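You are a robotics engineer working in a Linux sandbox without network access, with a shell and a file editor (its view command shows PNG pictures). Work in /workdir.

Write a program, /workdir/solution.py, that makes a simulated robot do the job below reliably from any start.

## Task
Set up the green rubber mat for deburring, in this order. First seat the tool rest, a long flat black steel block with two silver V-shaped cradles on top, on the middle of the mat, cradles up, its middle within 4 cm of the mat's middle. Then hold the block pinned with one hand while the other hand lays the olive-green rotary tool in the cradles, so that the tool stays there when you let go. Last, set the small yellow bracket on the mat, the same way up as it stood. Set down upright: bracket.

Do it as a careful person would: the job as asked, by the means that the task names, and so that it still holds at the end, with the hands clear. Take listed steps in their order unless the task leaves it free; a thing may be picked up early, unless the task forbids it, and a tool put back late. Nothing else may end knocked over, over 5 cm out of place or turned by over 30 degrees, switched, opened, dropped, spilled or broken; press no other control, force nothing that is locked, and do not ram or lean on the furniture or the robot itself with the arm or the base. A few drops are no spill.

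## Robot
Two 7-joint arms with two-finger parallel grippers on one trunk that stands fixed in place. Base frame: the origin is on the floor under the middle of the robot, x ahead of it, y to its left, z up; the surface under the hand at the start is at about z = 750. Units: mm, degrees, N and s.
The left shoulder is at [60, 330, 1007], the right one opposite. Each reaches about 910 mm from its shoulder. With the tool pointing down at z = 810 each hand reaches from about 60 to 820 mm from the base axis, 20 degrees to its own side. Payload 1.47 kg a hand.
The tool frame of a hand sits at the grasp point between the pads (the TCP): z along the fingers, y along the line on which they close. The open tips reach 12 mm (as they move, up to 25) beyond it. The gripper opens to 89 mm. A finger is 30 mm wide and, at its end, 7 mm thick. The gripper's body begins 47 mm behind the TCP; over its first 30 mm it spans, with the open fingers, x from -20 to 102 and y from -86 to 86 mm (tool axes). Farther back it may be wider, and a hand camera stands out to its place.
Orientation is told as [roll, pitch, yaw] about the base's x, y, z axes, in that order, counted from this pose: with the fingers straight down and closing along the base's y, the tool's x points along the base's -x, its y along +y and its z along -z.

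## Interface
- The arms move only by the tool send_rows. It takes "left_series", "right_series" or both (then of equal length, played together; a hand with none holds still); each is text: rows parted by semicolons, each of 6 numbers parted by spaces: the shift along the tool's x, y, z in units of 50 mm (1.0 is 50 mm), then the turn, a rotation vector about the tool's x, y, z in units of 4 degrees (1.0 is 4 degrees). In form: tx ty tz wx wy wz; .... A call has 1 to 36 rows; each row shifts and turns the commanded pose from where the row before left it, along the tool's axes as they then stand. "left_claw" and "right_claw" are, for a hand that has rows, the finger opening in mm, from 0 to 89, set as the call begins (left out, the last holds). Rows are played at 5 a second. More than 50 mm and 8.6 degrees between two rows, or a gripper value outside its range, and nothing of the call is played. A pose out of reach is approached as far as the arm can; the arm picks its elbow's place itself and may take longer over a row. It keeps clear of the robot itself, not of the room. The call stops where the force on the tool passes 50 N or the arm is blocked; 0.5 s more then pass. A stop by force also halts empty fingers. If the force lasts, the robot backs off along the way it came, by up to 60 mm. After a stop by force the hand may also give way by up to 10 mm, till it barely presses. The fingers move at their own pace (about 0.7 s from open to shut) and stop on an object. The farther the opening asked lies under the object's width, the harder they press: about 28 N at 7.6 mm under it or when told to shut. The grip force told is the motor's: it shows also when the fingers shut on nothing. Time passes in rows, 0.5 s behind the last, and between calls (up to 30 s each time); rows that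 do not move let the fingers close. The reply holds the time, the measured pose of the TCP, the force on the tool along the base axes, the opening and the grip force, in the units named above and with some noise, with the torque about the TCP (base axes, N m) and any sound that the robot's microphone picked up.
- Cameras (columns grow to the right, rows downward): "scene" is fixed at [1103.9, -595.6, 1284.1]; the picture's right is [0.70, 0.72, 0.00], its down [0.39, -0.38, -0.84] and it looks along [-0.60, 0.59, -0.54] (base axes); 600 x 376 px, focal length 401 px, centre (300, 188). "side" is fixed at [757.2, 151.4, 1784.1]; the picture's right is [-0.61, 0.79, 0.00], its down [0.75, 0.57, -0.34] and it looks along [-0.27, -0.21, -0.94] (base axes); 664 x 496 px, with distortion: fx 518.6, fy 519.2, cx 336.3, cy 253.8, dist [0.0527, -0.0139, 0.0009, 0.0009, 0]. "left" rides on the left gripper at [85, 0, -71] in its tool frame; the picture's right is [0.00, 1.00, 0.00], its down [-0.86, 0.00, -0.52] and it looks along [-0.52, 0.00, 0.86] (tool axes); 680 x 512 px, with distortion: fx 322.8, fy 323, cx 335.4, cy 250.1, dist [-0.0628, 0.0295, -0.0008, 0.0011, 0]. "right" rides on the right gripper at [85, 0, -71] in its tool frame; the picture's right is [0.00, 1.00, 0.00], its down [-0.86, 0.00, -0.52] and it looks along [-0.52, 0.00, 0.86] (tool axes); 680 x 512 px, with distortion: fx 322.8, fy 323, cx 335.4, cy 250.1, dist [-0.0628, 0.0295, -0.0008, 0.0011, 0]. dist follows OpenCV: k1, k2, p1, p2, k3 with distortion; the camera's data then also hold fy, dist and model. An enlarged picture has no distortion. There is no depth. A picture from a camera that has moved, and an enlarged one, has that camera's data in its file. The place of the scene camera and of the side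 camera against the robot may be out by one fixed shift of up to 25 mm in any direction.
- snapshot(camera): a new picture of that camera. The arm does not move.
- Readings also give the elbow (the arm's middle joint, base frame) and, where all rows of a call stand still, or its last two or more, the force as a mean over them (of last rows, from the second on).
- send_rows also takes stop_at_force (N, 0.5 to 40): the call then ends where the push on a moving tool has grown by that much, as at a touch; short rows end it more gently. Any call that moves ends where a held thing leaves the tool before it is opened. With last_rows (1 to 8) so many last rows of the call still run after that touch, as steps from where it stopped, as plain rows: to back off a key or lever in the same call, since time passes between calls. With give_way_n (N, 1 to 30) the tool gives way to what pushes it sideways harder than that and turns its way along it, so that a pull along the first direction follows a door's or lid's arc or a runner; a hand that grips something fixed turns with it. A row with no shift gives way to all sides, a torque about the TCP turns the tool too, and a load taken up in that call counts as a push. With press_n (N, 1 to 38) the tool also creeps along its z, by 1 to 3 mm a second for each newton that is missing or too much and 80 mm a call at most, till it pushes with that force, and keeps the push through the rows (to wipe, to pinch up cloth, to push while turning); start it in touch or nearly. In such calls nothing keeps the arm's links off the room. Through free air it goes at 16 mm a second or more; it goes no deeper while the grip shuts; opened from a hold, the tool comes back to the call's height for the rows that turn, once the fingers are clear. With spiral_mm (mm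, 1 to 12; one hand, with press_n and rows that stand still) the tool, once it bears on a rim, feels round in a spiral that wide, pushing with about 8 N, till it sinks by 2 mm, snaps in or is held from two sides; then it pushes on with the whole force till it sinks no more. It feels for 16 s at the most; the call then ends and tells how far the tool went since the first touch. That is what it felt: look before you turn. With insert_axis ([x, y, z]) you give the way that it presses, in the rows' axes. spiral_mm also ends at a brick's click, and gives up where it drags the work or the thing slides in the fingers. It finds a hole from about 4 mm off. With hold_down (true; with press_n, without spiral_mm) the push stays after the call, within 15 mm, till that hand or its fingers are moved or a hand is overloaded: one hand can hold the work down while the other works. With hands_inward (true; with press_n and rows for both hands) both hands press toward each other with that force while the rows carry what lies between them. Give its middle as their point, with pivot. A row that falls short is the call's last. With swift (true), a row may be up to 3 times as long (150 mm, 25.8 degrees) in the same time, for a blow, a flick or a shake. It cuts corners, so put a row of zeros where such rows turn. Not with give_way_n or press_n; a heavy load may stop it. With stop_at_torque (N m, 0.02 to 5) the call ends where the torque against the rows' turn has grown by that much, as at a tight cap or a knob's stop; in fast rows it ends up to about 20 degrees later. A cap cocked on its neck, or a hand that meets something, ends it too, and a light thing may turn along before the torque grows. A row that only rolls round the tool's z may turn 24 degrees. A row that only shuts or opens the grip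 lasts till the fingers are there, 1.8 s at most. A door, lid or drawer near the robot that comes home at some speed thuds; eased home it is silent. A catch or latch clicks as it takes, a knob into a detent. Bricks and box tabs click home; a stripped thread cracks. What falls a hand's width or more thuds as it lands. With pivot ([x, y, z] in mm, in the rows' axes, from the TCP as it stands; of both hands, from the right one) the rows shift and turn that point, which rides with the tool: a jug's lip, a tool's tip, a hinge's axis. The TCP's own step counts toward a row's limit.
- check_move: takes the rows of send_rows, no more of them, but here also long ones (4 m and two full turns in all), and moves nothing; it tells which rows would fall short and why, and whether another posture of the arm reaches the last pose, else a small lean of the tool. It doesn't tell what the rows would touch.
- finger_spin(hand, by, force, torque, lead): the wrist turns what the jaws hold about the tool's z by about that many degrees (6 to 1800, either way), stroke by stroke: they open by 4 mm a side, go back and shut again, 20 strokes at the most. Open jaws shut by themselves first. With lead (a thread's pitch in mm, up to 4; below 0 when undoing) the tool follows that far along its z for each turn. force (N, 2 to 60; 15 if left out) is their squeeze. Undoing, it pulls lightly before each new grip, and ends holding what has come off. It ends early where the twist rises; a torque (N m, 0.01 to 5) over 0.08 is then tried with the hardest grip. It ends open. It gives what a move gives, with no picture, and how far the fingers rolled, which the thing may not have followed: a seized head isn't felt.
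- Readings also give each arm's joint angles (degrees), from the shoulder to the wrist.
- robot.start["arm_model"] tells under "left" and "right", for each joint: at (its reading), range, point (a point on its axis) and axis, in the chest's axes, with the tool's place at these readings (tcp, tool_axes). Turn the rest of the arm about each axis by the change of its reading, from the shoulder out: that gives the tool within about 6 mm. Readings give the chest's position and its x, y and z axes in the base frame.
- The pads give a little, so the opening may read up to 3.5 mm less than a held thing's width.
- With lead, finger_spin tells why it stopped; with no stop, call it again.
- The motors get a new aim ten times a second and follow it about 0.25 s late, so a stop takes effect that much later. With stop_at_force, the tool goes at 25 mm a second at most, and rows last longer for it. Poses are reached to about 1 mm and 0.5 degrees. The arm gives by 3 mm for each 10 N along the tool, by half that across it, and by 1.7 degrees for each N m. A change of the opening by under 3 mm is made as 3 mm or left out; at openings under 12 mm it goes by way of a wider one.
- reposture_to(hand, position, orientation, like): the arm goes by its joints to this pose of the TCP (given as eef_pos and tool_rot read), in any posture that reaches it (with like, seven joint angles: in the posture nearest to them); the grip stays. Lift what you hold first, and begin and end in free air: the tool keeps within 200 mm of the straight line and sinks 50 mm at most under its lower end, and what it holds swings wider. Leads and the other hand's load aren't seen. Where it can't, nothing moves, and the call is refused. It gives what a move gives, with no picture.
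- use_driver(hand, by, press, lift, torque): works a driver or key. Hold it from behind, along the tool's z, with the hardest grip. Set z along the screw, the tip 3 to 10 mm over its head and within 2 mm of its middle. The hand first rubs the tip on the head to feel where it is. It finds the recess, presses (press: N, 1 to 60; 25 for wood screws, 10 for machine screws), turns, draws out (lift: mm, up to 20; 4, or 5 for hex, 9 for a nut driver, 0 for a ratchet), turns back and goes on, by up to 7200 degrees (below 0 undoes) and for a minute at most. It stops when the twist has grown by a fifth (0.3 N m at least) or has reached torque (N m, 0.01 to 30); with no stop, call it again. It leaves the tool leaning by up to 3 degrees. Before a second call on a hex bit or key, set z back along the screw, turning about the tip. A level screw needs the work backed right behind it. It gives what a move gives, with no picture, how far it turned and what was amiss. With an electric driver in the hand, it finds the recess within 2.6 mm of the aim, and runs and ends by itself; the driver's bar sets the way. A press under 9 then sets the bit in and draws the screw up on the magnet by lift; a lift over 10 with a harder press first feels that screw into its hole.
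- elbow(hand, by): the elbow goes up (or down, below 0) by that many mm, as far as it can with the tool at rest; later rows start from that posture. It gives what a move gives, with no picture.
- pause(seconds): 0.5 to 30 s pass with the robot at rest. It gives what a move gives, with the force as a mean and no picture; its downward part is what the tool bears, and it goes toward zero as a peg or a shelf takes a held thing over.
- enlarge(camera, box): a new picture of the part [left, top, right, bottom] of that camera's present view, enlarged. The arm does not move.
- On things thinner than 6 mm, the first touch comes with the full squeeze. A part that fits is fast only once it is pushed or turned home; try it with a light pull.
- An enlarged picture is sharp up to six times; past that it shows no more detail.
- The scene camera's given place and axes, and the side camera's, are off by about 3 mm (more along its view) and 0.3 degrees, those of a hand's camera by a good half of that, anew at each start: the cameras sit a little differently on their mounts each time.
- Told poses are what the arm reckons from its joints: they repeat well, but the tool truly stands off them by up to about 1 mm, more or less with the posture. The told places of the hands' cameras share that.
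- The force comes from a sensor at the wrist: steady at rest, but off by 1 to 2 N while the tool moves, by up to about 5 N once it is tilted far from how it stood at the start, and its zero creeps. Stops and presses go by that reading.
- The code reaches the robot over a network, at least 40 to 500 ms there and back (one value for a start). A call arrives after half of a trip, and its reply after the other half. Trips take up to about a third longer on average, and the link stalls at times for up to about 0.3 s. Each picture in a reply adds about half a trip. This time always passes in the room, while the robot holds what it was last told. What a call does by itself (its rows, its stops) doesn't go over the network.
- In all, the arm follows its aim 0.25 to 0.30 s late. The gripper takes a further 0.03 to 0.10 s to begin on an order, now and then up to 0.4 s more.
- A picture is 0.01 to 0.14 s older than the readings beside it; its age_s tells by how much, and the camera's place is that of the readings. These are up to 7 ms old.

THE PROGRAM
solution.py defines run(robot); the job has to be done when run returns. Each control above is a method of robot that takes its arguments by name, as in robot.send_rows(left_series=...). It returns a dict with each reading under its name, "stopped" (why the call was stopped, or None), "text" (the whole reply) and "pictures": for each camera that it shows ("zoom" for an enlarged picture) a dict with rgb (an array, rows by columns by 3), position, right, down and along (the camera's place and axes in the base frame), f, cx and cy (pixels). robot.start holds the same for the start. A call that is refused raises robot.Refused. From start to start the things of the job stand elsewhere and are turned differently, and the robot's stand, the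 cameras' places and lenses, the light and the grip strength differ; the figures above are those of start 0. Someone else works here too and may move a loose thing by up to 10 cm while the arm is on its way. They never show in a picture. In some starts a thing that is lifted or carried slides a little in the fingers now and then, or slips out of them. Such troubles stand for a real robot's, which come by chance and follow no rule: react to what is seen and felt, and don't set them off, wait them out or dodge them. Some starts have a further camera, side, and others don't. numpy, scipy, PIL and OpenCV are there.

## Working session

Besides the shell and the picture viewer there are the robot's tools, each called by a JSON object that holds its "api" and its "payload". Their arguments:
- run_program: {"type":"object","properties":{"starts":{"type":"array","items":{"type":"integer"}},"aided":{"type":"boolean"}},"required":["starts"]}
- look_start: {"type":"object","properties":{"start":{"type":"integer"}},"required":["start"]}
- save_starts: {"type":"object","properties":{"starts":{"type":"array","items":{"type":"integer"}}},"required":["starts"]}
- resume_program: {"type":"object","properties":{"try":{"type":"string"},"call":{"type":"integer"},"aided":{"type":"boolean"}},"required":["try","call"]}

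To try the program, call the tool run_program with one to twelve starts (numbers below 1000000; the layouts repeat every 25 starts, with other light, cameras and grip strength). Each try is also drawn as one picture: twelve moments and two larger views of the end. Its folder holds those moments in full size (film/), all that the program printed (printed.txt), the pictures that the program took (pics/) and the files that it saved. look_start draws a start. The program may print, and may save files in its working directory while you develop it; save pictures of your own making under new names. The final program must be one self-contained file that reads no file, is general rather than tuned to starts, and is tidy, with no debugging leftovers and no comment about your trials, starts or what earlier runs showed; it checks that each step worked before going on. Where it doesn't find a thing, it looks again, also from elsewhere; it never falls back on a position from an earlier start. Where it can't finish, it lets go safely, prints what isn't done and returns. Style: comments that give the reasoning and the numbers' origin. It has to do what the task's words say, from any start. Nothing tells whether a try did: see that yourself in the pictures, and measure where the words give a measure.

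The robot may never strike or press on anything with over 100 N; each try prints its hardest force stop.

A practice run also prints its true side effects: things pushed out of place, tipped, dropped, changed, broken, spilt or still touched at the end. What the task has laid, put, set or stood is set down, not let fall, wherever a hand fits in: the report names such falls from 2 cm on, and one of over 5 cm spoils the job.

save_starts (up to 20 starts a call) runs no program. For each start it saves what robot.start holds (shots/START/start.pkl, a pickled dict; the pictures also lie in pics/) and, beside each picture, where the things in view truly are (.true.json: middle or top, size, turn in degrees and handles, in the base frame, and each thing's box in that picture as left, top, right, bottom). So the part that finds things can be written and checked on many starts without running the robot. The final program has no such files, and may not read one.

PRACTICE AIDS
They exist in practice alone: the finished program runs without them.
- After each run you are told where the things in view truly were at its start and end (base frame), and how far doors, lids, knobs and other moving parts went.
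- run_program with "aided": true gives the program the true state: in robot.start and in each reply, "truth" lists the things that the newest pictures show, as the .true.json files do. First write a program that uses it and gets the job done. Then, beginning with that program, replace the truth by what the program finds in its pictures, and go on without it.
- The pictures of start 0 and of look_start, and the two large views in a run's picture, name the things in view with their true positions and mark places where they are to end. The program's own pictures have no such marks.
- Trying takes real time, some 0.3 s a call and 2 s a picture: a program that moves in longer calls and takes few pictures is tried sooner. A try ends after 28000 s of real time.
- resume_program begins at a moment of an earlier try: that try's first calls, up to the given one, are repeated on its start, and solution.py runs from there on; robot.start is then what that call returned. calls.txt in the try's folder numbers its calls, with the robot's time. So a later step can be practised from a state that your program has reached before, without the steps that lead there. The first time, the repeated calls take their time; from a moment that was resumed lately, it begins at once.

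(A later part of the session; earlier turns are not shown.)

{"api": "run_program", "payload": {"starts": [225,226,227,228,229,230,231,232,233,234,235,236], "aided": false}}

```text
start 225: the program ran to its end; ended at 105 s after 64 calls; force stops 0; side effects: none; picture: runs/028_start225/film.png
truly, at the start (base frame, mm): iron rest middle [445.0, -176.0, 774.0], turned 5.0 degrees; green craft mat middle [695.0, -28.0, 751.0], turned -90.0 degrees; rotary tool middle [458.0, 90.0, 769.0], turned -90.0 degrees; iron rest top [445.0, -176.0, 778.0], turned 5.0 degrees; rough bracket middle [667.0, 280.0, 771.0], turned 9.0 degrees; rotary tool power switch middle [464.0, 90.0, 793.0], turned to -7.0 degrees (shut -7.0, open 7.0); grinding stone middle [364.0, 90.0, 767.0], turned to 0.0 degrees (shut 0.0, open 360.0); computer mouse middle [515.0, -378.0, 765.0], turned -96.0 degrees
truly, at the end (base frame, mm): iron rest middle [696.0, -30.0, 776.0], turned -158.0 degrees; green craft mat middle [696.0, -28.0, 751.0], turned -90.0 degrees; rotary tool middle [688.0, -12.0, 812.0], turned -158.0 degrees; iron rest top [696.0, -30.0, 780.0], turned -158.0 degrees; rough bracket middle [578.0, -1.0, 773.0], turned 8.0 degrees; grinding stone middle [653.0, 75.0, 810.0], turned to -0.0 degrees (shut 0.0, open 360.0); rotary tool power switch middle [691.0, -18.0, 835.0], turned to -7.0 degrees (shut -7.0, open 7.0); computer mouse middle [515.0, -378.0, 765.0], turned -96.0 degrees; filament tube middle [706.0, -444.0, 1097.0]
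truly, parts that move: rotary tool power switch turns from -7 (shut) to 7 (open) degrees: -7 at the start, -7 to -7 on the way, -7 at the end; grinding stone turns from 0 (shut) to 360 (open) degrees: 0 at the start, 0 to 0 on the way, -0 at the end; laptop lid turns from 0 (shut) to 115 (open) degrees: -0 at the start, -0 to -0 on the way, -0 at the end; green organiser box left clip turns from 0 (shut) to 80 (open) degrees: 0 at the start, 0 to 0 on the way, 0 at the end; green organiser box right clip turns from 0 (shut) to 80 (open) degrees: 0 at the start, 0 to 0 on the way, 0 at the end; blue spring clamp jaw turns from 0 (shut) to 38 (open) degrees: -0 at the start, -0 to -0 on the way, -0 at the end; green organiser box lid turns from 0 (shut) to 110 (open) degrees: -0 at the start, -0 to -0 on the way, -0 at the end
Done: the rest is seated, the tool lies in its cradles and the bracket stands on the mat.

start 226: the program ran to its end; ended at 107 s after 62 calls; force stops 0; side effects: none; picture: runs/028_start226/film.png
truly, at the start (base frame, mm): iron rest middle [316.0, -132.0, 774.0], turned 171.0 degrees; green craft mat middle [595.0, -78.0, 751.0], turned -90.0 degrees; rotary tool middle [358.0, 40.0, 769.0], turned -90.0 degrees; iron rest top [316.0, -132.0, 778.0], turned 171.0 degrees; rough bracket middle [488.0, 231.0, 771.0], turned 175.0 degrees; rotary tool power switch middle [364.0, 40.0, 793.0], turned to -7.0 degrees (shut -7.0, open 7.0); grinding stone middle [264.0, 40.0, 767.0], turned to 0.0 degrees (shut 0.0, open 360.0); filament tube middle [606.0, -494.0, 1097.0]; computer mouse middle [415.0, -428.0, 765.0], turned -96.0 degrees; feeder tube middle [755.0, -435.0, 1129.0]; laptop lid middle [440.0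, 520.0, 774.0], turned to -0.0 degrees (shut 0.0, open 115.0); usb stick middle [650.0, 480.0, 803.0], turned -90.0 degrees; laptop middle [440.0, 520.0, 758.0], turned -90.0 degrees; usb cable middle [795.0, 275.0, 753.0]
truly, at the end (base frame, mm): iron rest middle [598.0, -83.0, 776.0], turned -158.0 degrees; green craft mat middle [596.0, -78.0, 751.0], turned -90.0 degrees; rotary tool middle [590.0, -65.0, 812.0], turned -158.0 degrees; iron rest top [598.0, -83.0, 780.0], turned -158.0 degrees; rough bracket middle [481.0, -39.0, 773.0], turned -141.0 degrees; grinding stone middle [555.0, 22.0, 810.0], turned to 0.0 degrees (shut 0.0, open 360.0); rotary tool power switch middle [593.0, -70.0, 835.0], turned to -7.0 degrees (shut -7.0, open 7.0); computer mouse middle [415.0, -428.0, 765.0], turned -96.0 degrees; filament tube middle [606.0, -494.0, 1097.0]; feeder tube middle [755.0, -435.0, 1129.0]; desk printer print head middle [587.0, -654.0, 924.0], slid to 0.0 (shut 0.0, open 140.0)
truly, parts that move: rotary tool power switch turns from -7 (shut) to 7 (open) degrees: -7 at the start, -7 to -7 on the way, -7 at the end; grinding stone turns from 0 (shut) to 360 (open) degrees: 0 at the start, 0 to 0 on the way, 0 at the end; laptop lid turns from 0 (shut) to 115 (open) degrees: -0 at the start, -0 to -0 on the way, -0 at the end; desk printer print head slides from 0 (shut) to 140 (open) mm: 0 at the start, 0 to 0 on the way, 0 at the end; green organiser box left clip turns from 0 (shut) to 80 (open) degrees: 0 at the start, 0 to 0 on the way, 0 at the end; green organiser box right clip turns from 0 (shut) to 80 (open) degrees: 0 at the start, 0 to 0 on the way, 0 at the end; blue spring clamp jaw turns from 0 (shut) to 38 (open) degrees: -0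 at the start, -0 to -0 on the way, -0 at the end; green organiser box lid turns from 0 (shut) to 110 (open) degrees: -0 at the start, -0 to -0 on the way, -0 at the end
Done: the rest is seated, the tool lies in its cradles and the bracket stands on the mat.

start 227: the program ran to its end; ended at 154 s after 79 calls; force stops 0; side effects: none; picture: runs/028_start227/film.png
truly, at the start (base frame, mm): iron rest middle [472.0, -92.0, 774.0], turned -5.0 degrees; green craft mat middle [695.0, -78.0, 751.0], turned -90.0 degrees; rotary tool middle [458.0, 40.0, 769.0], turned -90.0 degrees; iron rest top [472.0, -92.0, 778.0], turned -5.0 degrees; rough bracket middle [465.0, 93.0, 771.0], turned 19.0 degrees; rotary tool power switch middle [464.0, 40.0, 793.0], turned to -7.0 degrees (shut -7.0, open 7.0); grinding stone middle [364.0, 40.0, 767.0], turned to 0.0 degrees (shut 0.0, open 360.0); computer mouse middle [515.0, -428.0, 765.0], turned -96.0 degrees; laptop lid middle [540.0, 520.0, 774.0], turned to -0.0 degrees (shut 0.0, open 115.0); filament tube middle [706.0, -494.0, 1097.0]; laptop middle [540.0, 520.0, 758.0], turned -90.0 degrees
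truly, at the end (base frame, mm): iron rest middle [696.0, -76.0, 776.0], turned -158.0 degrees; green craft mat middle [697.0, -78.0, 751.0], turned -90.0 degrees; rotary tool middle [688.0, -57.0, 812.0], turned -158.0 degrees; iron rest top [696.0, -76.0, 780.0], turned -158.0 degrees; rough bracket middle [578.0, -62.0, 773.0], turned 22.0 degrees; grinding stone middle [653.0, 30.0, 810.0], turned to 0.0 degrees (shut 0.0, open 360.0); rotary tool power switch middle [691.0, -62.0, 835.0], turned to -7.0 degrees (shut -7.0, open 7.0); computer mouse middle [515.0, -428.0, 765.0], turned -96.0 degrees; filament tube middle [706.0, -494.0, 1097.0]
truly, parts that move: rotary tool power switch turns from -7 (shut) to 7 (open) degrees: -7 at the start, -7 to -7 on the way, -7 at the end; grinding stone turns from 0 (shut) to 360 (open) degrees: 0 at the start, 0 to 0 on the way, 0 at the end; laptop lid turns from 0 (shut) to 115 (open) degrees: -0 at the start, -0 to -0 on the way, -0 at the end
Done: the rest is seated, the tool lies in its cradles and the bracket stands on the mat.

start 228: the program ran to its end; ended at 126 s after 80 calls; force stops 0; side effects: none; picture: runs/028_start228/film.png
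truly, at the start (base frame, mm): iron rest middle [346.0, -269.0, 774.0], turned 0.0 degrees; green craft mat middle [595.0, -128.0, 751.0], turned -90.0 degrees; rotary tool middle [358.0, -10.0, 769.0], turned -90.0 degrees; iron rest top [346.0, -269.0, 778.0], turned 0.0 degrees; rough bracket middle [330.0, 206.0, 771.0], turned 105.0 degrees; rotary tool power switch middle [364.0, -10.0, 793.0], turned to -7.0 degrees (shut -7.0, open 7.0); grinding stone middle [264.0, -10.0, 767.0], turned to 0.0 degrees (shut 0.0, open 360.0); filament tube middle [606.0, -544.0, 1097.0]; computer mouse middle [415.0, -478.0, 765.0], turned -96.0 degrees; feeder tube middle [755.0, -485.0, 1129.0]; usb cable middle [795.0, 225.0, 753.0]
truly, at the end (base frame, mm): iron rest middle [597.0, -128.0, 776.0], turned -158.0 degrees; green craft mat middle [596.0, -128.0, 751.0], turned -90.0 degrees; rotary tool middle [590.0, -110.0, 811.0], turned -158.0 degrees; iron rest top [597.0, -128.0, 780.0], turned -158.0 degrees; rough bracket middle [479.0, -99.0, 773.0], turned 60.0 degrees; grinding stone middle [555.0, -23.0, 809.0], turned to -0.2 degrees (shut 0.0, open 360.0); rotary tool power switch middle [595.0, -115.0, 835.0], turned to -7.0 degrees (shut -7.0, open 7.0); computer mouse middle [415.0, -478.0, 765.0], turned -96.0 degrees; filament tube middle [606.0, -544.0, 1097.0]; feeder tube middle [755.0, -485.0, 1129.0]; desk printer print head middle [587.0, -704.0, 924.0], slid to 0.0 (shut 0.0, open 140.0)
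truly, parts that move: rotary tool power switch turns from -7 (shut) to 7 (open) degrees: -7 at the start, -7 to -7 on the way, -7 at the end; grinding stone turns from 0 (shut) to 360 (open) degrees: 0 at the start, -0.2 to 0 on the way, -0.2 at the end; desk printer print head slides from 0 (shut) to 140 (open) mm: 0 at the start, 0 to 0 on the way, 0 at the end; laptop lid turns from 0 (shut) to 115 (open) degrees: -0 at the start, -0 to -0 on the way, -0 at the end; green organiser box left clip turns from 0 (shut) to 80 (open) degrees: 0 at the start, 0 to 0 on the way, 0 at the end; green organiser box right clip turns from 0 (shut) to 80 (open) degrees: 0 at the start, 0 to 0 on the way, 0 at the end; blue spring clamp jaw turns from 0 (shut) to 38 (open) degrees: -0 at the start, -0 to -0 on the way, -0 at the end; green organiser box lid turns from 0 (shut) to 110 (open) degrees: -0 at the start, -0 to -0 on the way, -0 at the end
Setback: stopped in row 4 (left hand): the held thing left the tool; the commanded pose is now the measured one
Done: the rest is seated, the tool lies in its cradles and the bracket stands on the mat.

start 229: the program ran to its end; ended at 116 s after 63 calls; force stops 0; side effects: none; picture: runs/028_start229/film.png
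truly, at the start (base frame, mm): iron rest middle [287.0, -121.0, 774.0], turned 170.0 degrees; green craft mat middle [545.0, -28.0, 751.0], turned -90.0 degrees; rotary tool middle [308.0, 90.0, 769.0], turned -90.0 degrees; iron rest top [287.0, -121.0, 778.0], turned 170.0 degrees; rough bracket middle [259.0, 262.0, 771.0], turned 31.0 degrees; filament tube middle [556.0, -444.0, 1097.0]; rotary tool power switch middle [314.0, 90.0, 793.0], turned to -7.0 degrees (shut -7.0, open 7.0); computer mouse middle [365.0, -378.0, 765.0], turned -96.0 degrees; feeder tube middle [705.0, -385.0, 1129.0]; usb cable middle [745.0, 325.0, 753.0]; grinding stone middle [214.0, 90.0, 767.0], turned to 0.0 degrees (shut 0.0, open 360.0); usb stick middle [600.0, 530.0, 803.0], turned -90.0 degrees; usb hub middle [600.0, 530.0, 765.0], turned -90.0 degrees; laptop lid middle [390.0, 570.0, 774.0], turned to -0.0 degrees (shut 0.0, open 115.0); desk printer print head middle [537.0, -604.0, 924.0], slid to 0.0 (shut 0.0, open 140.0); laptop middle [390.0, 570.0, 758.0], turned -90.0 degrees
truly, at the end (base frame, mm): iron rest middle [520.0, -45.0, 776.0], turned -161.0 degrees; green craft mat middle [546.0, -28.0, 751.0], turned -90.0 degrees; rotary tool middle [514.0, -26.0, 812.0], turned -161.0 degrees; iron rest top [520.0, -45.0, 780.0], turned -161.0 degrees; rough bracket middle [419.0, -1.0, 773.0], turned 29.0 degrees; grinding stone middle [484.0, 63.0, 810.0], turned to -0.0 degrees (shut 0.0, open 360.0); rotary tool power switch middle [516.0, -32.0, 835.0], turned to -7.0 degrees (shut -7.0, open 7.0); filament tube middle [556.0, -444.0, 1097.0]; computer mouse middle [365.0, -378.0, 765.0], turned -96.0 degrees; feeder tube middle [705.0, -385.0,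 1129.0]; desk printer print head middle [537.0, -604.0, 924.0], slid to 0.0 (shut 0.0, open 140.0); desk printer gantry middle [591.0, -604.0, 896.0], slid to -0.0 (shut 0.0, open 240.0)
truly, parts that move: rotary tool power switch turns from -7 (shut) to 7 (open) degrees: -7 at the start, -7 to -7 on the way, -7 at the end; grinding stone turns from 0 (shut) to 360 (open) degrees: 0 at the start, 0 to 0 on the way, -0 at the end; laptop lid turns from 0 (shut) to 115 (open) degrees: -0 at the start, -0 to -0 on the way, -0 at the end; desk printer print head slides from 0 (shut) to 140 (open) mm: 0 at the start, 0 to 0 on the way, 0 at the end; desk printer gantry slides from 0 (shut) to 240 (open) mm: -0 at the start, -0 to -0 on the way, -0 at the end; green organiser box left clip turns from 0 (shut) to 80 (open) degrees: 0 at the start, 0 to 0 on the way, 0 at the end; green organiser box right clip turns from 0 (shut) to 80 (open) degrees: 0 at the start, 0 to 0 on the way, 0 at the end; blue spring clamp jaw turns from 0 (shut) to 38 (open) degrees: -0 at the start, -0 to -0 on the way, -0 at the end
Setback: stopped in row 12 (right hand): the held thing left the tool; the commanded pose is now the measured one
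Done: the rest is seated, the tool lies in its cradles and the bracket stands on the mat.

start 230: the program ran to its end; ended at 185 s after 106 calls; force stops 0; side effects: none; picture: runs/028_start230/film.png
truly, at the start (base frame, mm): iron rest middle [400.0, -300.0, 774.0], turned 0.0 degrees; green craft mat middle [645.0, -178.0, 751.0], turned -90.0 degrees; rotary tool middle [408.0, -60.0, 769.0], turned -90.0 degrees; iron rest top [400.0, -300.0, 778.0], turned 0.0 degrees; rough bracket middle [587.0, 131.0, 771.0], turned -16.0 degrees; rotary tool power switch middle [414.0, -60.0, 793.0], turned to -7.0 degrees (shut -7.0, open 7.0); filament tube middle [656.0, -594.0, 1097.0]; computer mouse middle [465.0, -528.0, 765.0], turned -96.0 degrees; grinding stone middle [314.0, -60.0, 767.0], turned to 0.0 degrees (shut 0.0, open 360.0); feeder tube middle [805.0, -535.0, 1129.0]; desk printer print head middle [637.0, -754.0, 924.0], slid to 0.0 (shut 0.0, open 140.0); laptop lid middle [490.0, 420.0, 774.0], turned to -0.0 degrees (shut 0.0, open 115.0); laptop middle [490.0, 420.0, 758.0], turned -90.0 degrees
truly, at the end (base frame, mm): iron rest middle [647.0, -178.0, 776.0], turned -158.0 degrees; green craft mat middle [646.0, -178.0, 751.0], turned -90.0 degrees; rotary tool middle [639.0, -159.0, 812.0], turned -158.0 degrees; iron rest top [647.0, -178.0, 780.0], turned -158.0 degrees; rough bracket middle [518.0, 0.0, 773.0], turned 75.0 degrees; grinding stone middle [604.0, -72.0, 810.0], turned to 0.0 degrees (shut 0.0, open 360.0); rotary tool power switch middle [642.0, -165.0, 835.0], turned to -7.0 degrees (shut -7.0, open 7.0); computer mouse middle [465.0, -528.0, 765.0], turned -96.0 degrees; filament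 tube middle [656.0, -594.0, 1097.0]
truly, parts that move: rotary tool power switch turns from -7 (shut) to 7 (open) degrees: -7 at the start, -7 to -7 on the way, -7 at the end; grinding stone turns from 0 (shut) to 360 (open) degrees: 0 at the start, 0 to 0 on the way, 0 at the end; desk printer print head slides from 0 (shut) to 140 (open) mm: 0 at the start, 0 to 0 on the way, 0 at the end; laptop lid turns from 0 (shut) to 115 (open) degrees: -0 at the start, -0 to -0 on the way, -0 at the end; green organiser box left clip turns from 0 (shut) to 80 (open) degrees: 0 at the start, 0 to 0 on the way, 0 at the end; green organiser box right clip turns from 0 (shut) to 80 (open) degrees: 0 at the start, 0 to 0 on the way, 0 at the end; blue spring clamp jaw turns from 0 (shut) to 38 (open) degrees: -0 at the start, -0 to -0 on the way, -0 at the end; green organiser box lid turns from 0 (shut) to 110 (open) degrees: -0 at the start, -0 to -0 on the way, -0 at the end
Setback: stopped in row 12 (right hand): the held thing left the tool; the commanded pose is now the measured one
Setback: stopped in row 10 (left hand): the held thing left the tool; the commanded pose is now the measured one
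Done: the rest is seated, the tool lies in its cradles and the bracket stands on the mat.

start 231: the program ran to its end; ended at 108 s after 62 calls; force stops 0; side effects: none; picture: runs/028_start231/film.png
truly, at the start (base frame, mm): iron rest middle [335.0, -210.0, 774.0], turned -18.0 degrees; green craft mat middle [595.0, -128.0, 751.0], turned -90.0 degrees; rotary tool middle [358.0, -10.0, 769.0], turned -90.0 degrees; iron rest top [335.0, -210.0, 778.0], turned -18.0 degrees; rough bracket middle [551.0, 219.0, 771.0], turned -1.0 degrees; filament tube middle [606.0, -544.0, 1097.0]; computer mouse middle [415.0, -478.0, 765.0], turned -96.0 degrees; rotary tool power switch middle [364.0, -10.0, 793.0], turned to -7.0 degrees (shut -7.0, open 7.0); feeder tube middle [755.0, -485.0, 1129.0]; grinding stone middle [264.0, -10.0, 767.0], turned to 0.0 degrees (shut 0.0, open 360.0); desk printer print head middle [587.0, -704.0, 924.0], slid to 0.0 (shut 0.0, open 140.0); desk printer gantry middle [641.0, -704.0, 896.0], slid to -0.0 (shut 0.0, open 240.0); orange test lead middle [794.0, -410.0, 753.0]; desk printer bed middle [588.0, -747.0, 846.0], slid to 0.0 (shut 0.0, open 110.0); black build plate middle [580.0, -749.0, 854.0], turned -90.0 degrees
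truly, at the end (base frame, mm): iron rest middle [595.0, -131.0, 776.0], turned -158.0 degrees; green craft mat middle [596.0, -128.0, 751.0], turned -90.0 degrees; rotary tool middle [588.0, -113.0, 812.0], turned -158.0 degrees; iron rest top [595.0, -131.0, 780.0], turned -158.0 degrees; rough bracket middle [481.0, -100.0, 773.0], turned -49.0 degrees; grinding stone middle [553.0, -26.0, 810.0], turned to -0.0 degrees (shut 0.0, open 360.0); rotary tool power switch middle [590.0, -118.0, 835.0], turned to -7.0 degrees (shut -7.0, open 7.0); computer mouse middle [415.0, -478.0, 765.0], turned -96.0 degrees; filament tube middle [606.0, -544.0, 1097.0]; feeder tube middle [755.0, -485.0, 1129.0]; desk printer print head middle [587.0, -704.0, 924.0], slid to 0.0 (shut 0.0, open 140.0)
truly, parts that move: rotary tool power switch turns from -7 (shut) to 7 (open) degrees: -7 at the start, -7 to -7 on the way, -7 at the end; grinding stone turns from 0 (shut) to 360 (open) degrees: 0 at the start, 0 to 0 on the way, -0 at the end; desk printer print head slides from 0 (shut) to 140 (open) mm: 0 at the start, 0 to 0 on the way, 0 at the end; desk printer gantry slides from 0 (shut) to 240 (open) mm: -0 at the start, -0 to -0 on the way, -0 at the end; desk printer bed slides from 0 (shut) to 110 (open) mm: 0 at the start, 0 to 0 on the way, 0 at the end; laptop lid turns from 0 (shut) to 115 (open) degrees: -0 at the start, -0 to -0 on the way, -0 at the end; green organiser box left clip turns from 0 (shut) to 80 (open) degrees: 0 at the start, 0 to 0 on the way, 0 at the end; green organiser box right clip turns from 0 (shut) to 80 (open) degrees: 0 at the start, 0 to 0 on the way, 0 at the end
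Done: the rest is seated, the tool lies in its cradles and the bracket stands on the mat.

start 232: the program ran to its end; ended at 103 s after 63 calls; force stops 0; side effects: none; picture: runs/028_start232/film.png
truly, at the start (base frame, mm): iron rest middle [307.0, -275.0, 774.0], turned -4.0 degrees; green craft mat middle [545.0, -78.0, 751.0], turned -90.0 degrees; rotary tool middle [308.0, 40.0, 769.0], turned -90.0 degrees; iron rest top [307.0, -275.0, 778.0], turned -4.0 degrees; rough bracket middle [260.0, 111.0, 771.0], turned -167.0 degrees; rotary tool power switch middle [314.0, 40.0, 793.0], turned to -7.0 degrees (shut -7.0, open 7.0); filament tube middle [556.0, -494.0, 1097.0]; grinding stone middle [214.0, 40.0, 767.0], turned to 0.0 degrees (shut 0.0, open 360.0); computer mouse middle [365.0, -428.0, 765.0], turned -96.0 degrees; feeder tube middle [705.0, -435.0, 1129.0]; desk printer print head middle [537.0, -654.0, 924.0], slid to 0.0 (shut 0.0, open 140.0)
truly, at the end (base frame, mm): iron rest middle [544.0, -78.0, 776.0], turned -158.0 degrees; green craft mat middle [546.0, -78.0, 751.0], turned -90.0 degrees; rotary tool middle [537.0, -61.0, 812.0], turned -158.0 degrees; iron rest top [544.0, -78.0, 780.0], turned -158.0 degrees; rough bracket middle [438.0, -40.0, 773.0], turned -167.0 degrees; grinding stone middle [502.0, 26.0, 810.0], turned to -0.0 degrees (shut 0.0, open 360.0); rotary tool power switch middle [540.0, -67.0, 835.0], turned to -7.0 degrees (shut -7.0, open 7.0); filament tube middle [556.0, -494.0, 1097.0]; computer mouse middle [365.0, -428.0, 765.0], turned -96.0 degrees; feeder tube middle [705.0, -435.0, 1129.0]; desk printer print head middle [537.0, -654.0, 924.0], slid to 0.0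 (shut 0.0, open 140.0); desk printer gantry middle [591.0, -654.0, 896.0], slid to -0.0 (shut 0.0, open 240.0)
truly, parts that move: rotary tool power switch turns from -7 (shut) to 7 (open) degrees: -7 at the start, -7 to -7 on the way, -7 at the end; grinding stone turns from 0 (shut) to 360 (open) degrees: 0 at the start, 0 to 0 on the way, -0 at the end; desk printer print head slides from 0 (shut) to 140 (open) mm: 0 at the start, 0 to 0 on the way, 0 at the end; desk printer gantry slides from 0 (shut) to 240 (open) mm: -0 at the start, -0 to -0 on the way, -0 at the end; laptop lid turns from 0 (shut) to 115 (open) degrees: -0 at the start, -0 to -0 on the way, -0 at the end; belt tension knob turns from 0 (shut) to 360 (open) degrees: 0 at the start, 0 to 0 on the way, 0 at the end; green organiser box left clip turns from 0 (shut) to 80 (open) degrees: 0 at the start, 0 to 0 on the way, 0 at the end; green organiser box right clip turns from 0 (shut) to 80 (open) degrees: 0 at the start, 0 to 0 on the way, 0 at the end
Done: the rest is seated, the tool lies in its cradles and the bracket stands on the mat.

start 233: the program ran to its end; ended at 104 s after 64 calls; force stops 0; side effects: none; picture: runs/028_start233/film.png
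truly, at the start (base frame, mm): iron rest middle [336.0, -119.0, 774.0], turned 159.0 degrees; green craft mat middle [595.0, -78.0, 751.0], turned -90.0 degrees; rotary tool middle [358.0, 40.0, 769.0], turned -90.0 degrees; iron rest top [336.0, -119.0, 778.0], turned 159.0 degrees; rough bracket middle [524.0, 252.0, 771.0], turned 7.0 degrees; rotary tool power switch middle [364.0, 40.0, 793.0], turned to -7.0 degrees (shut -7.0, open 7.0); filament tube middle [606.0, -494.0, 1097.0]; grinding stone middle [264.0, 40.0, 767.0], turned to 0.0 degrees (shut 0.0, open 360.0); usb stick middle [650.0, 480.0, 803.0], turned -90.0 degrees; laptop lid middle [440.0, 520.0, 774.0], turned to -0.0 degrees (shut 0.0, open 115.0); computer mouse middle [415.0, -428.0, 765.0], turned -96.0 degrees; laptop middle [440.0, 520.0, 758.0], turned -90.0 degrees; usb hub middle [650.0, 480.0, 765.0], turned -90.0 degrees; usb cable middle [795.0, 275.0, 753.0]; feeder tube middle [755.0, -435.0, 1129.0]
truly, at the end (base frame, mm): iron rest middle [598.0, -86.0, 776.0], turned -158.0 degrees; green craft mat middle [596.0, -78.0, 751.0], turned -90.0 degrees; rotary tool middle [591.0, -69.0, 812.0], turned -158.0 degrees; iron rest top [598.0, -86.0, 780.0], turned -158.0 degrees; rough bracket middle [483.0, -40.0, 773.0], turned 4.0 degrees; grinding stone middle [556.0, 18.0, 810.0], turned to 0.0 degrees (shut 0.0, open 360.0); rotary tool power switch middle [593.0, -75.0, 835.0], turned to -7.0 degrees (shut -7.0, open 7.0); computer mouse middle [415.0, -428.0, 765.0], turned -96.0 degrees; filament tube middle [606.0, -494.0, 1097.0]; feeder tube middle [755.0, -435.0, 1129.0]; desk printer print head middle [587.0, -654.0, 924.0], slid to 0.0 (shut 0.0, open 140.0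)
truly, parts that move: rotary tool power switch turns from -7 (shut) to 7 (open) degrees: -7 at the start, -7 to -7 on the way, -7 at the end; grinding stone turns from 0 (shut) to 360 (open) degrees: 0 at the start, 0 to 0 on the way, 0 at the end; laptop lid turns from 0 (shut) to 115 (open) degrees: -0 at the start, -0 to -0 on the way, -0 at the end; desk printer print head slides from 0 (shut) to 140 (open) mm: 0 at the start, 0 to 0 on the way, 0 at the end; green organiser box left clip turns from 0 (shut) to 80 (open) degrees: 0 at the start, 0 to 0 on the way, 0 at the end; green organiser box right clip turns from 0 (shut) to 80 (open) degrees: 0 at the start, 0 to 0 on the way, 0 at the end; blue spring clamp jaw turns from 0 (shut) to 38 (open) degrees: -0 at the start, -0 to -0 on the way, -0 at the end; green organiser box lid turns from 0 (shut) to 110 (open) degrees: -0 at the start, -0 to -0 on the way, -0 at the end
Done: the rest is seated, the tool lies in its cradles and the bracket stands on the mat.

start 234: the program ran to its end; ended at 129 s after 65 calls; force stops 0; side effects: none; picture: runs/028_start234/film.png
truly, at the start (base frame, mm): iron rest middle [497.0, -228.0, 774.0], turned -168.0 degrees; green craft mat middle [745.0, -128.0, 751.0], turned -90.0 degrees; rotary tool middle [508.0, -10.0, 769.0], turned -90.0 degrees; iron rest top [497.0, -228.0, 778.0], turned -168.0 degrees; rough bracket middle [461.0, 48.0, 771.0], turned 75.0 degrees; rotary tool power switch middle [514.0, -10.0, 793.0], turned to -7.0 degrees (shut -7.0, open 7.0); grinding stone middle [414.0, -10.0, 767.0], turned to 0.0 degrees (shut 0.0, open 360.0); computer mouse middle [565.0, -478.0, 765.0], turned -96.0 degrees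; filament tube middle [756.0, -544.0, 1097.0]
truly, at the end (base frame, mm): iron rest middle [731.0, -131.0, 776.0], turned -158.0 degrees; green craft mat middle [746.0, -128.0, 751.0], turned -90.0 degrees; rotary tool middle [724.0, -113.0, 812.0], turned -158.0 degrees; iron rest top [731.0, -131.0, 780.0], turned -158.0 degrees; rough bracket middle [642.0, -100.0, 773.0], turned 32.0 degrees; grinding stone middle [689.0, -25.0, 810.0], turned to -0.1 degrees (shut 0.0, open 360.0); rotary tool power switch middle [727.0, -118.0, 835.0], turned to -7.0 degrees (shut -7.0, open 7.0); computer mouse middle [565.0, -478.0, 765.0], turned -96.0 degrees; filament tube middle [756.0, -544.0, 1097.0]
truly, parts that move: rotary tool power switch turns from -7 (shut) to 7 (open) degrees: -7 at the start, -7 to -7 on the way, -7 at the end; grinding stone turns from 0 (shut) to 360 (open) degrees: 0 at the start, -0.1 to 0 on the way, -0.1 at the end; laptop lid turns from 0 (shut) to 115 (open) degrees: -0 at the start, -0 to -0 on the way, -0 at the end; green organiser box left clip turns from 0 (shut) to 80 (open) degrees: 0 at the start, 0 to 0 on the way, 0 at the end; green organiser box right clip turns from 0 (shut) to 80 (open) degrees: 0 at the start, 0 to 0 on the way, 0 at the end; blue spring clamp jaw turns from 0 (shut) to 38 (open) degrees: -0 at the start, -0 to -0 on the way, -0 at the end; green organiser box lid turns from 0 (shut) to 110 (open) degrees: -0 at the start, -0 to -0 on the way, -0 at the end
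Setback: the rotary tool has slid too far in the fingers
Done: the rest is seated, the tool lies in its cradles and the bracket stands on the mat.

start 235: the program ran to its end; ended at 131 s after 75 calls; force stops 0; side effects: none; picture: runs/028_start235/film.png
truly, at the start (base frame, mm): iron rest middle [386.0, -227.0, 774.0], turned 157.0 degrees; green craft mat middle [645.0, -28.0, 751.0], turned -90.0 degrees; rotary tool middle [408.0, 90.0, 769.0], turned -90.0 degrees; iron rest top [386.0, -227.0, 778.0], turned 157.0 degrees; rough bracket middle [467.0, 330.0, 771.0], turned -160.0 degrees; rotary tool power switch middle [414.0, 90.0, 793.0], turned to -7.0 degrees (shut -7.0, open 7.0); computer mouse middle [465.0, -378.0, 765.0], turned -96.0 degrees; grinding stone middle [314.0, 90.0, 767.0], turned to 0.0 degrees (shut 0.0, open 360.0); filament tube middle [656.0, -444.0, 1097.0]
truly, at the end (base frame, mm): iron rest middle [650.0, -33.0, 776.0], turned -158.0 degrees; green craft mat middle [646.0, -28.0, 751.0], turned -90.0 degrees; rotary tool middle [643.0, -15.0, 812.0], turned -158.0 degrees; iron rest top [650.0, -33.0, 780.0], turned -158.0 degrees; rough bracket middle [542.0, 0.0, 773.0], turned -162.0 degrees; grinding stone middle [608.0, 72.0, 810.0], turned to 0.0 degrees (shut 0.0, open 360.0); rotary tool power switch middle [645.0, -21.0, 835.0], turned to -7.0 degrees (shut -7.0, open 7.0); computer mouse middle [465.0, -378.0, 765.0], turned -96.0 degrees; filament tube middle [656.0, -444.0, 1097.0]
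truly, parts that move: rotary tool power switch turns from -7 (shut) to 7 (open) degrees: -7 at the start, -7 to -7 on the way, -7 at the end; grinding stone turns from 0 (shut) to 360 (open) degrees: 0 at the start, 0 to 0 on the way, 0 at the end; laptop lid turns from 0 (shut) to 115 (open) degrees: -0 at the start, -0 to -0 on the way, -0 at the end; belt tension knob turns from 0 (shut) to 360 (open) degrees: 0 at the start, 0 to 0 on the way, 0 at the end; green organiser box left clip turns from 0 (shut) to 80 (open) degrees: 0 at the start, 0 to 0 on the way, 0 at the end; green organiser box right clip turns from 0 (shut) to 80 (open) degrees: 0 at the start, 0 to 0 on the way, 0 at the end; blue spring clamp jaw turns from 0 (shut) to 38 (open) degrees: -0 at the start, -0 to -0 on the way, -0 at the end; green organiser box lid turns from 0 (shut) to 110 (open) degrees: -0 at the start, -0 to -0 on the way, -0 at the end
Setback: stopped in row 8 (right hand): the held thing left the tool; the commanded pose is now the measured one
Done: the rest is seated, the tool lies in its cradles and the bracket stands on the mat.

start 236: the program ran to its end; ended at 120 s after 64 calls; force stops 0; side effects: none; picture: runs/028_start236/film.png
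truly, at the start (base frame, mm): iron rest middle [340.0, -12.0, 774.0], turned -19.0 degrees; green craft mat middle [595.0, 22.0, 751.0], turned -90.0 degrees; rotary tool middle [358.0, 140.0, 769.0], turned -90.0 degrees; iron rest top [340.0, -12.0, 778.0], turned -19.0 degrees; rough bracket middle [432.0, 327.0, 771.0], turned -99.0 degrees; rotary tool power switch middle [364.0, 140.0, 793.0], turned to -7.0 degrees (shut -7.0, open 7.0); filament tube middle [606.0, -394.0, 1097.0]; laptop lid middle [440.0, 620.0, 774.0], turned to -0.0 degrees (shut 0.0, open 115.0); laptop middle [440.0, 620.0, 758.0], turned -90.0 degrees; usb stick middle [650.0, 580.0, 803.0], turned -90.0 degrees; computer mouse middle [415.0, -328.0, 765.0], turned -96.0 degrees; grinding stone middle [264.0, 140.0, 767.0], turned to 0.0 degrees (shut 0.0, open 360.0); usb hub middle [650.0, 580.0, 765.0], turned -90.0 degrees; feeder tube middle [755.0, -335.0, 1129.0]; usb cable middle [795.0, 375.0, 753.0]
truly, at the end (base frame, mm): iron rest middle [597.0, 23.0, 776.0], turned -158.0 degrees; green craft mat middle [596.0, 23.0, 751.0], turned -90.0 degrees; rotary tool middle [590.0, 41.0, 812.0], turned -158.0 degrees; iron rest top [597.0, 23.0, 780.0], turned -158.0 degrees; rough bracket middle [481.0, 60.0, 773.0], turned -142.0 degrees; grinding stone middle [555.0, 128.0, 810.0], turned to -0.0 degrees (shut 0.0, open 360.0); rotary tool power switch middle [592.0, 35.0, 835.0], turned to -7.0 degrees (shut -7.0, open 7.0); computer mouse middle [415.0, -328.0, 765.0], turned -96.0 degrees; filament tube middle [606.0, -394.0, 1097.0]; feeder tube middle [755.0, -335.0, 1129.0]; desk printer print head middle [587.0, -554.0, 924.0], slid to 0.0 (shut 0.0, open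 140.0)
truly, parts that move: rotary tool power switch turns from -7 (shut) to 7 (open) degrees: -7 at the start, -7 to -7 on the way, -7 at the end; laptop lid turns from 0 (shut) to 115 (open) degrees: -0 at the start, -0 to -0 on the way, -0 at the end; grinding stone turns from 0 (shut) to 360 (open) degrees: 0 at the start, 0 to 0 on the way, -0 at the end; desk printer print head slides from 0 (shut) to 140 (open) mm: 0 at the start, 0 to 0 on the way, 0 at the end; green organiser box left clip turns from 0 (shut) to 80 (open) degrees: 0 at the start, 0 to 0 on the way, 0 at the end; green organiser box right clip turns from 0 (shut) to 80 (open) degrees: 0 at the start, 0 to 0 on the way, 0 at the end; blue spring clamp jaw turns from 0 (shut) to 38 (open) degrees: -0 at the start, -0 to -0 on the way, -0 at the end; green organiser box lid turns from 0 (shut) to 110 (open) degrees: -0 at the start, -0 to -0 on the way, -0 at the end
Done: the rest is seated, the tool lies in its cradles and the bracket stands on the mat.
```

```bash
cd /workdir && md5sum solution.py final.py good_v2.py && ls runs | tail -14 && ls runs/028_start230 runs/028_start230/film
```

```text
56ddccd67ab96689c591d9b0fc4a600d  solution.py
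56ddccd67ab96689c591d9b0fc4a600d  final.py
56ddccd67ab96689c591d9b0fc4a600d  good_v2.py
027_start6
027_start9
028_start225
028_start226
028_start227
028_start228
028_start229
028_start230
028_start231
028_start232
028_start233
028_start234
028_start235
028_start236
runs/028_start230:
calls.txt
film
film.png
pics
printed.txt
solution.py

runs/028_start230/film:
00_0s.png
01_21s.png
02_39s.png
03_50s.png
04_66s.png
05_78s.png
06_96s.png
07_109s.png
08_123s.png
09_139s.png
10_167s.png
11_185s.png
```

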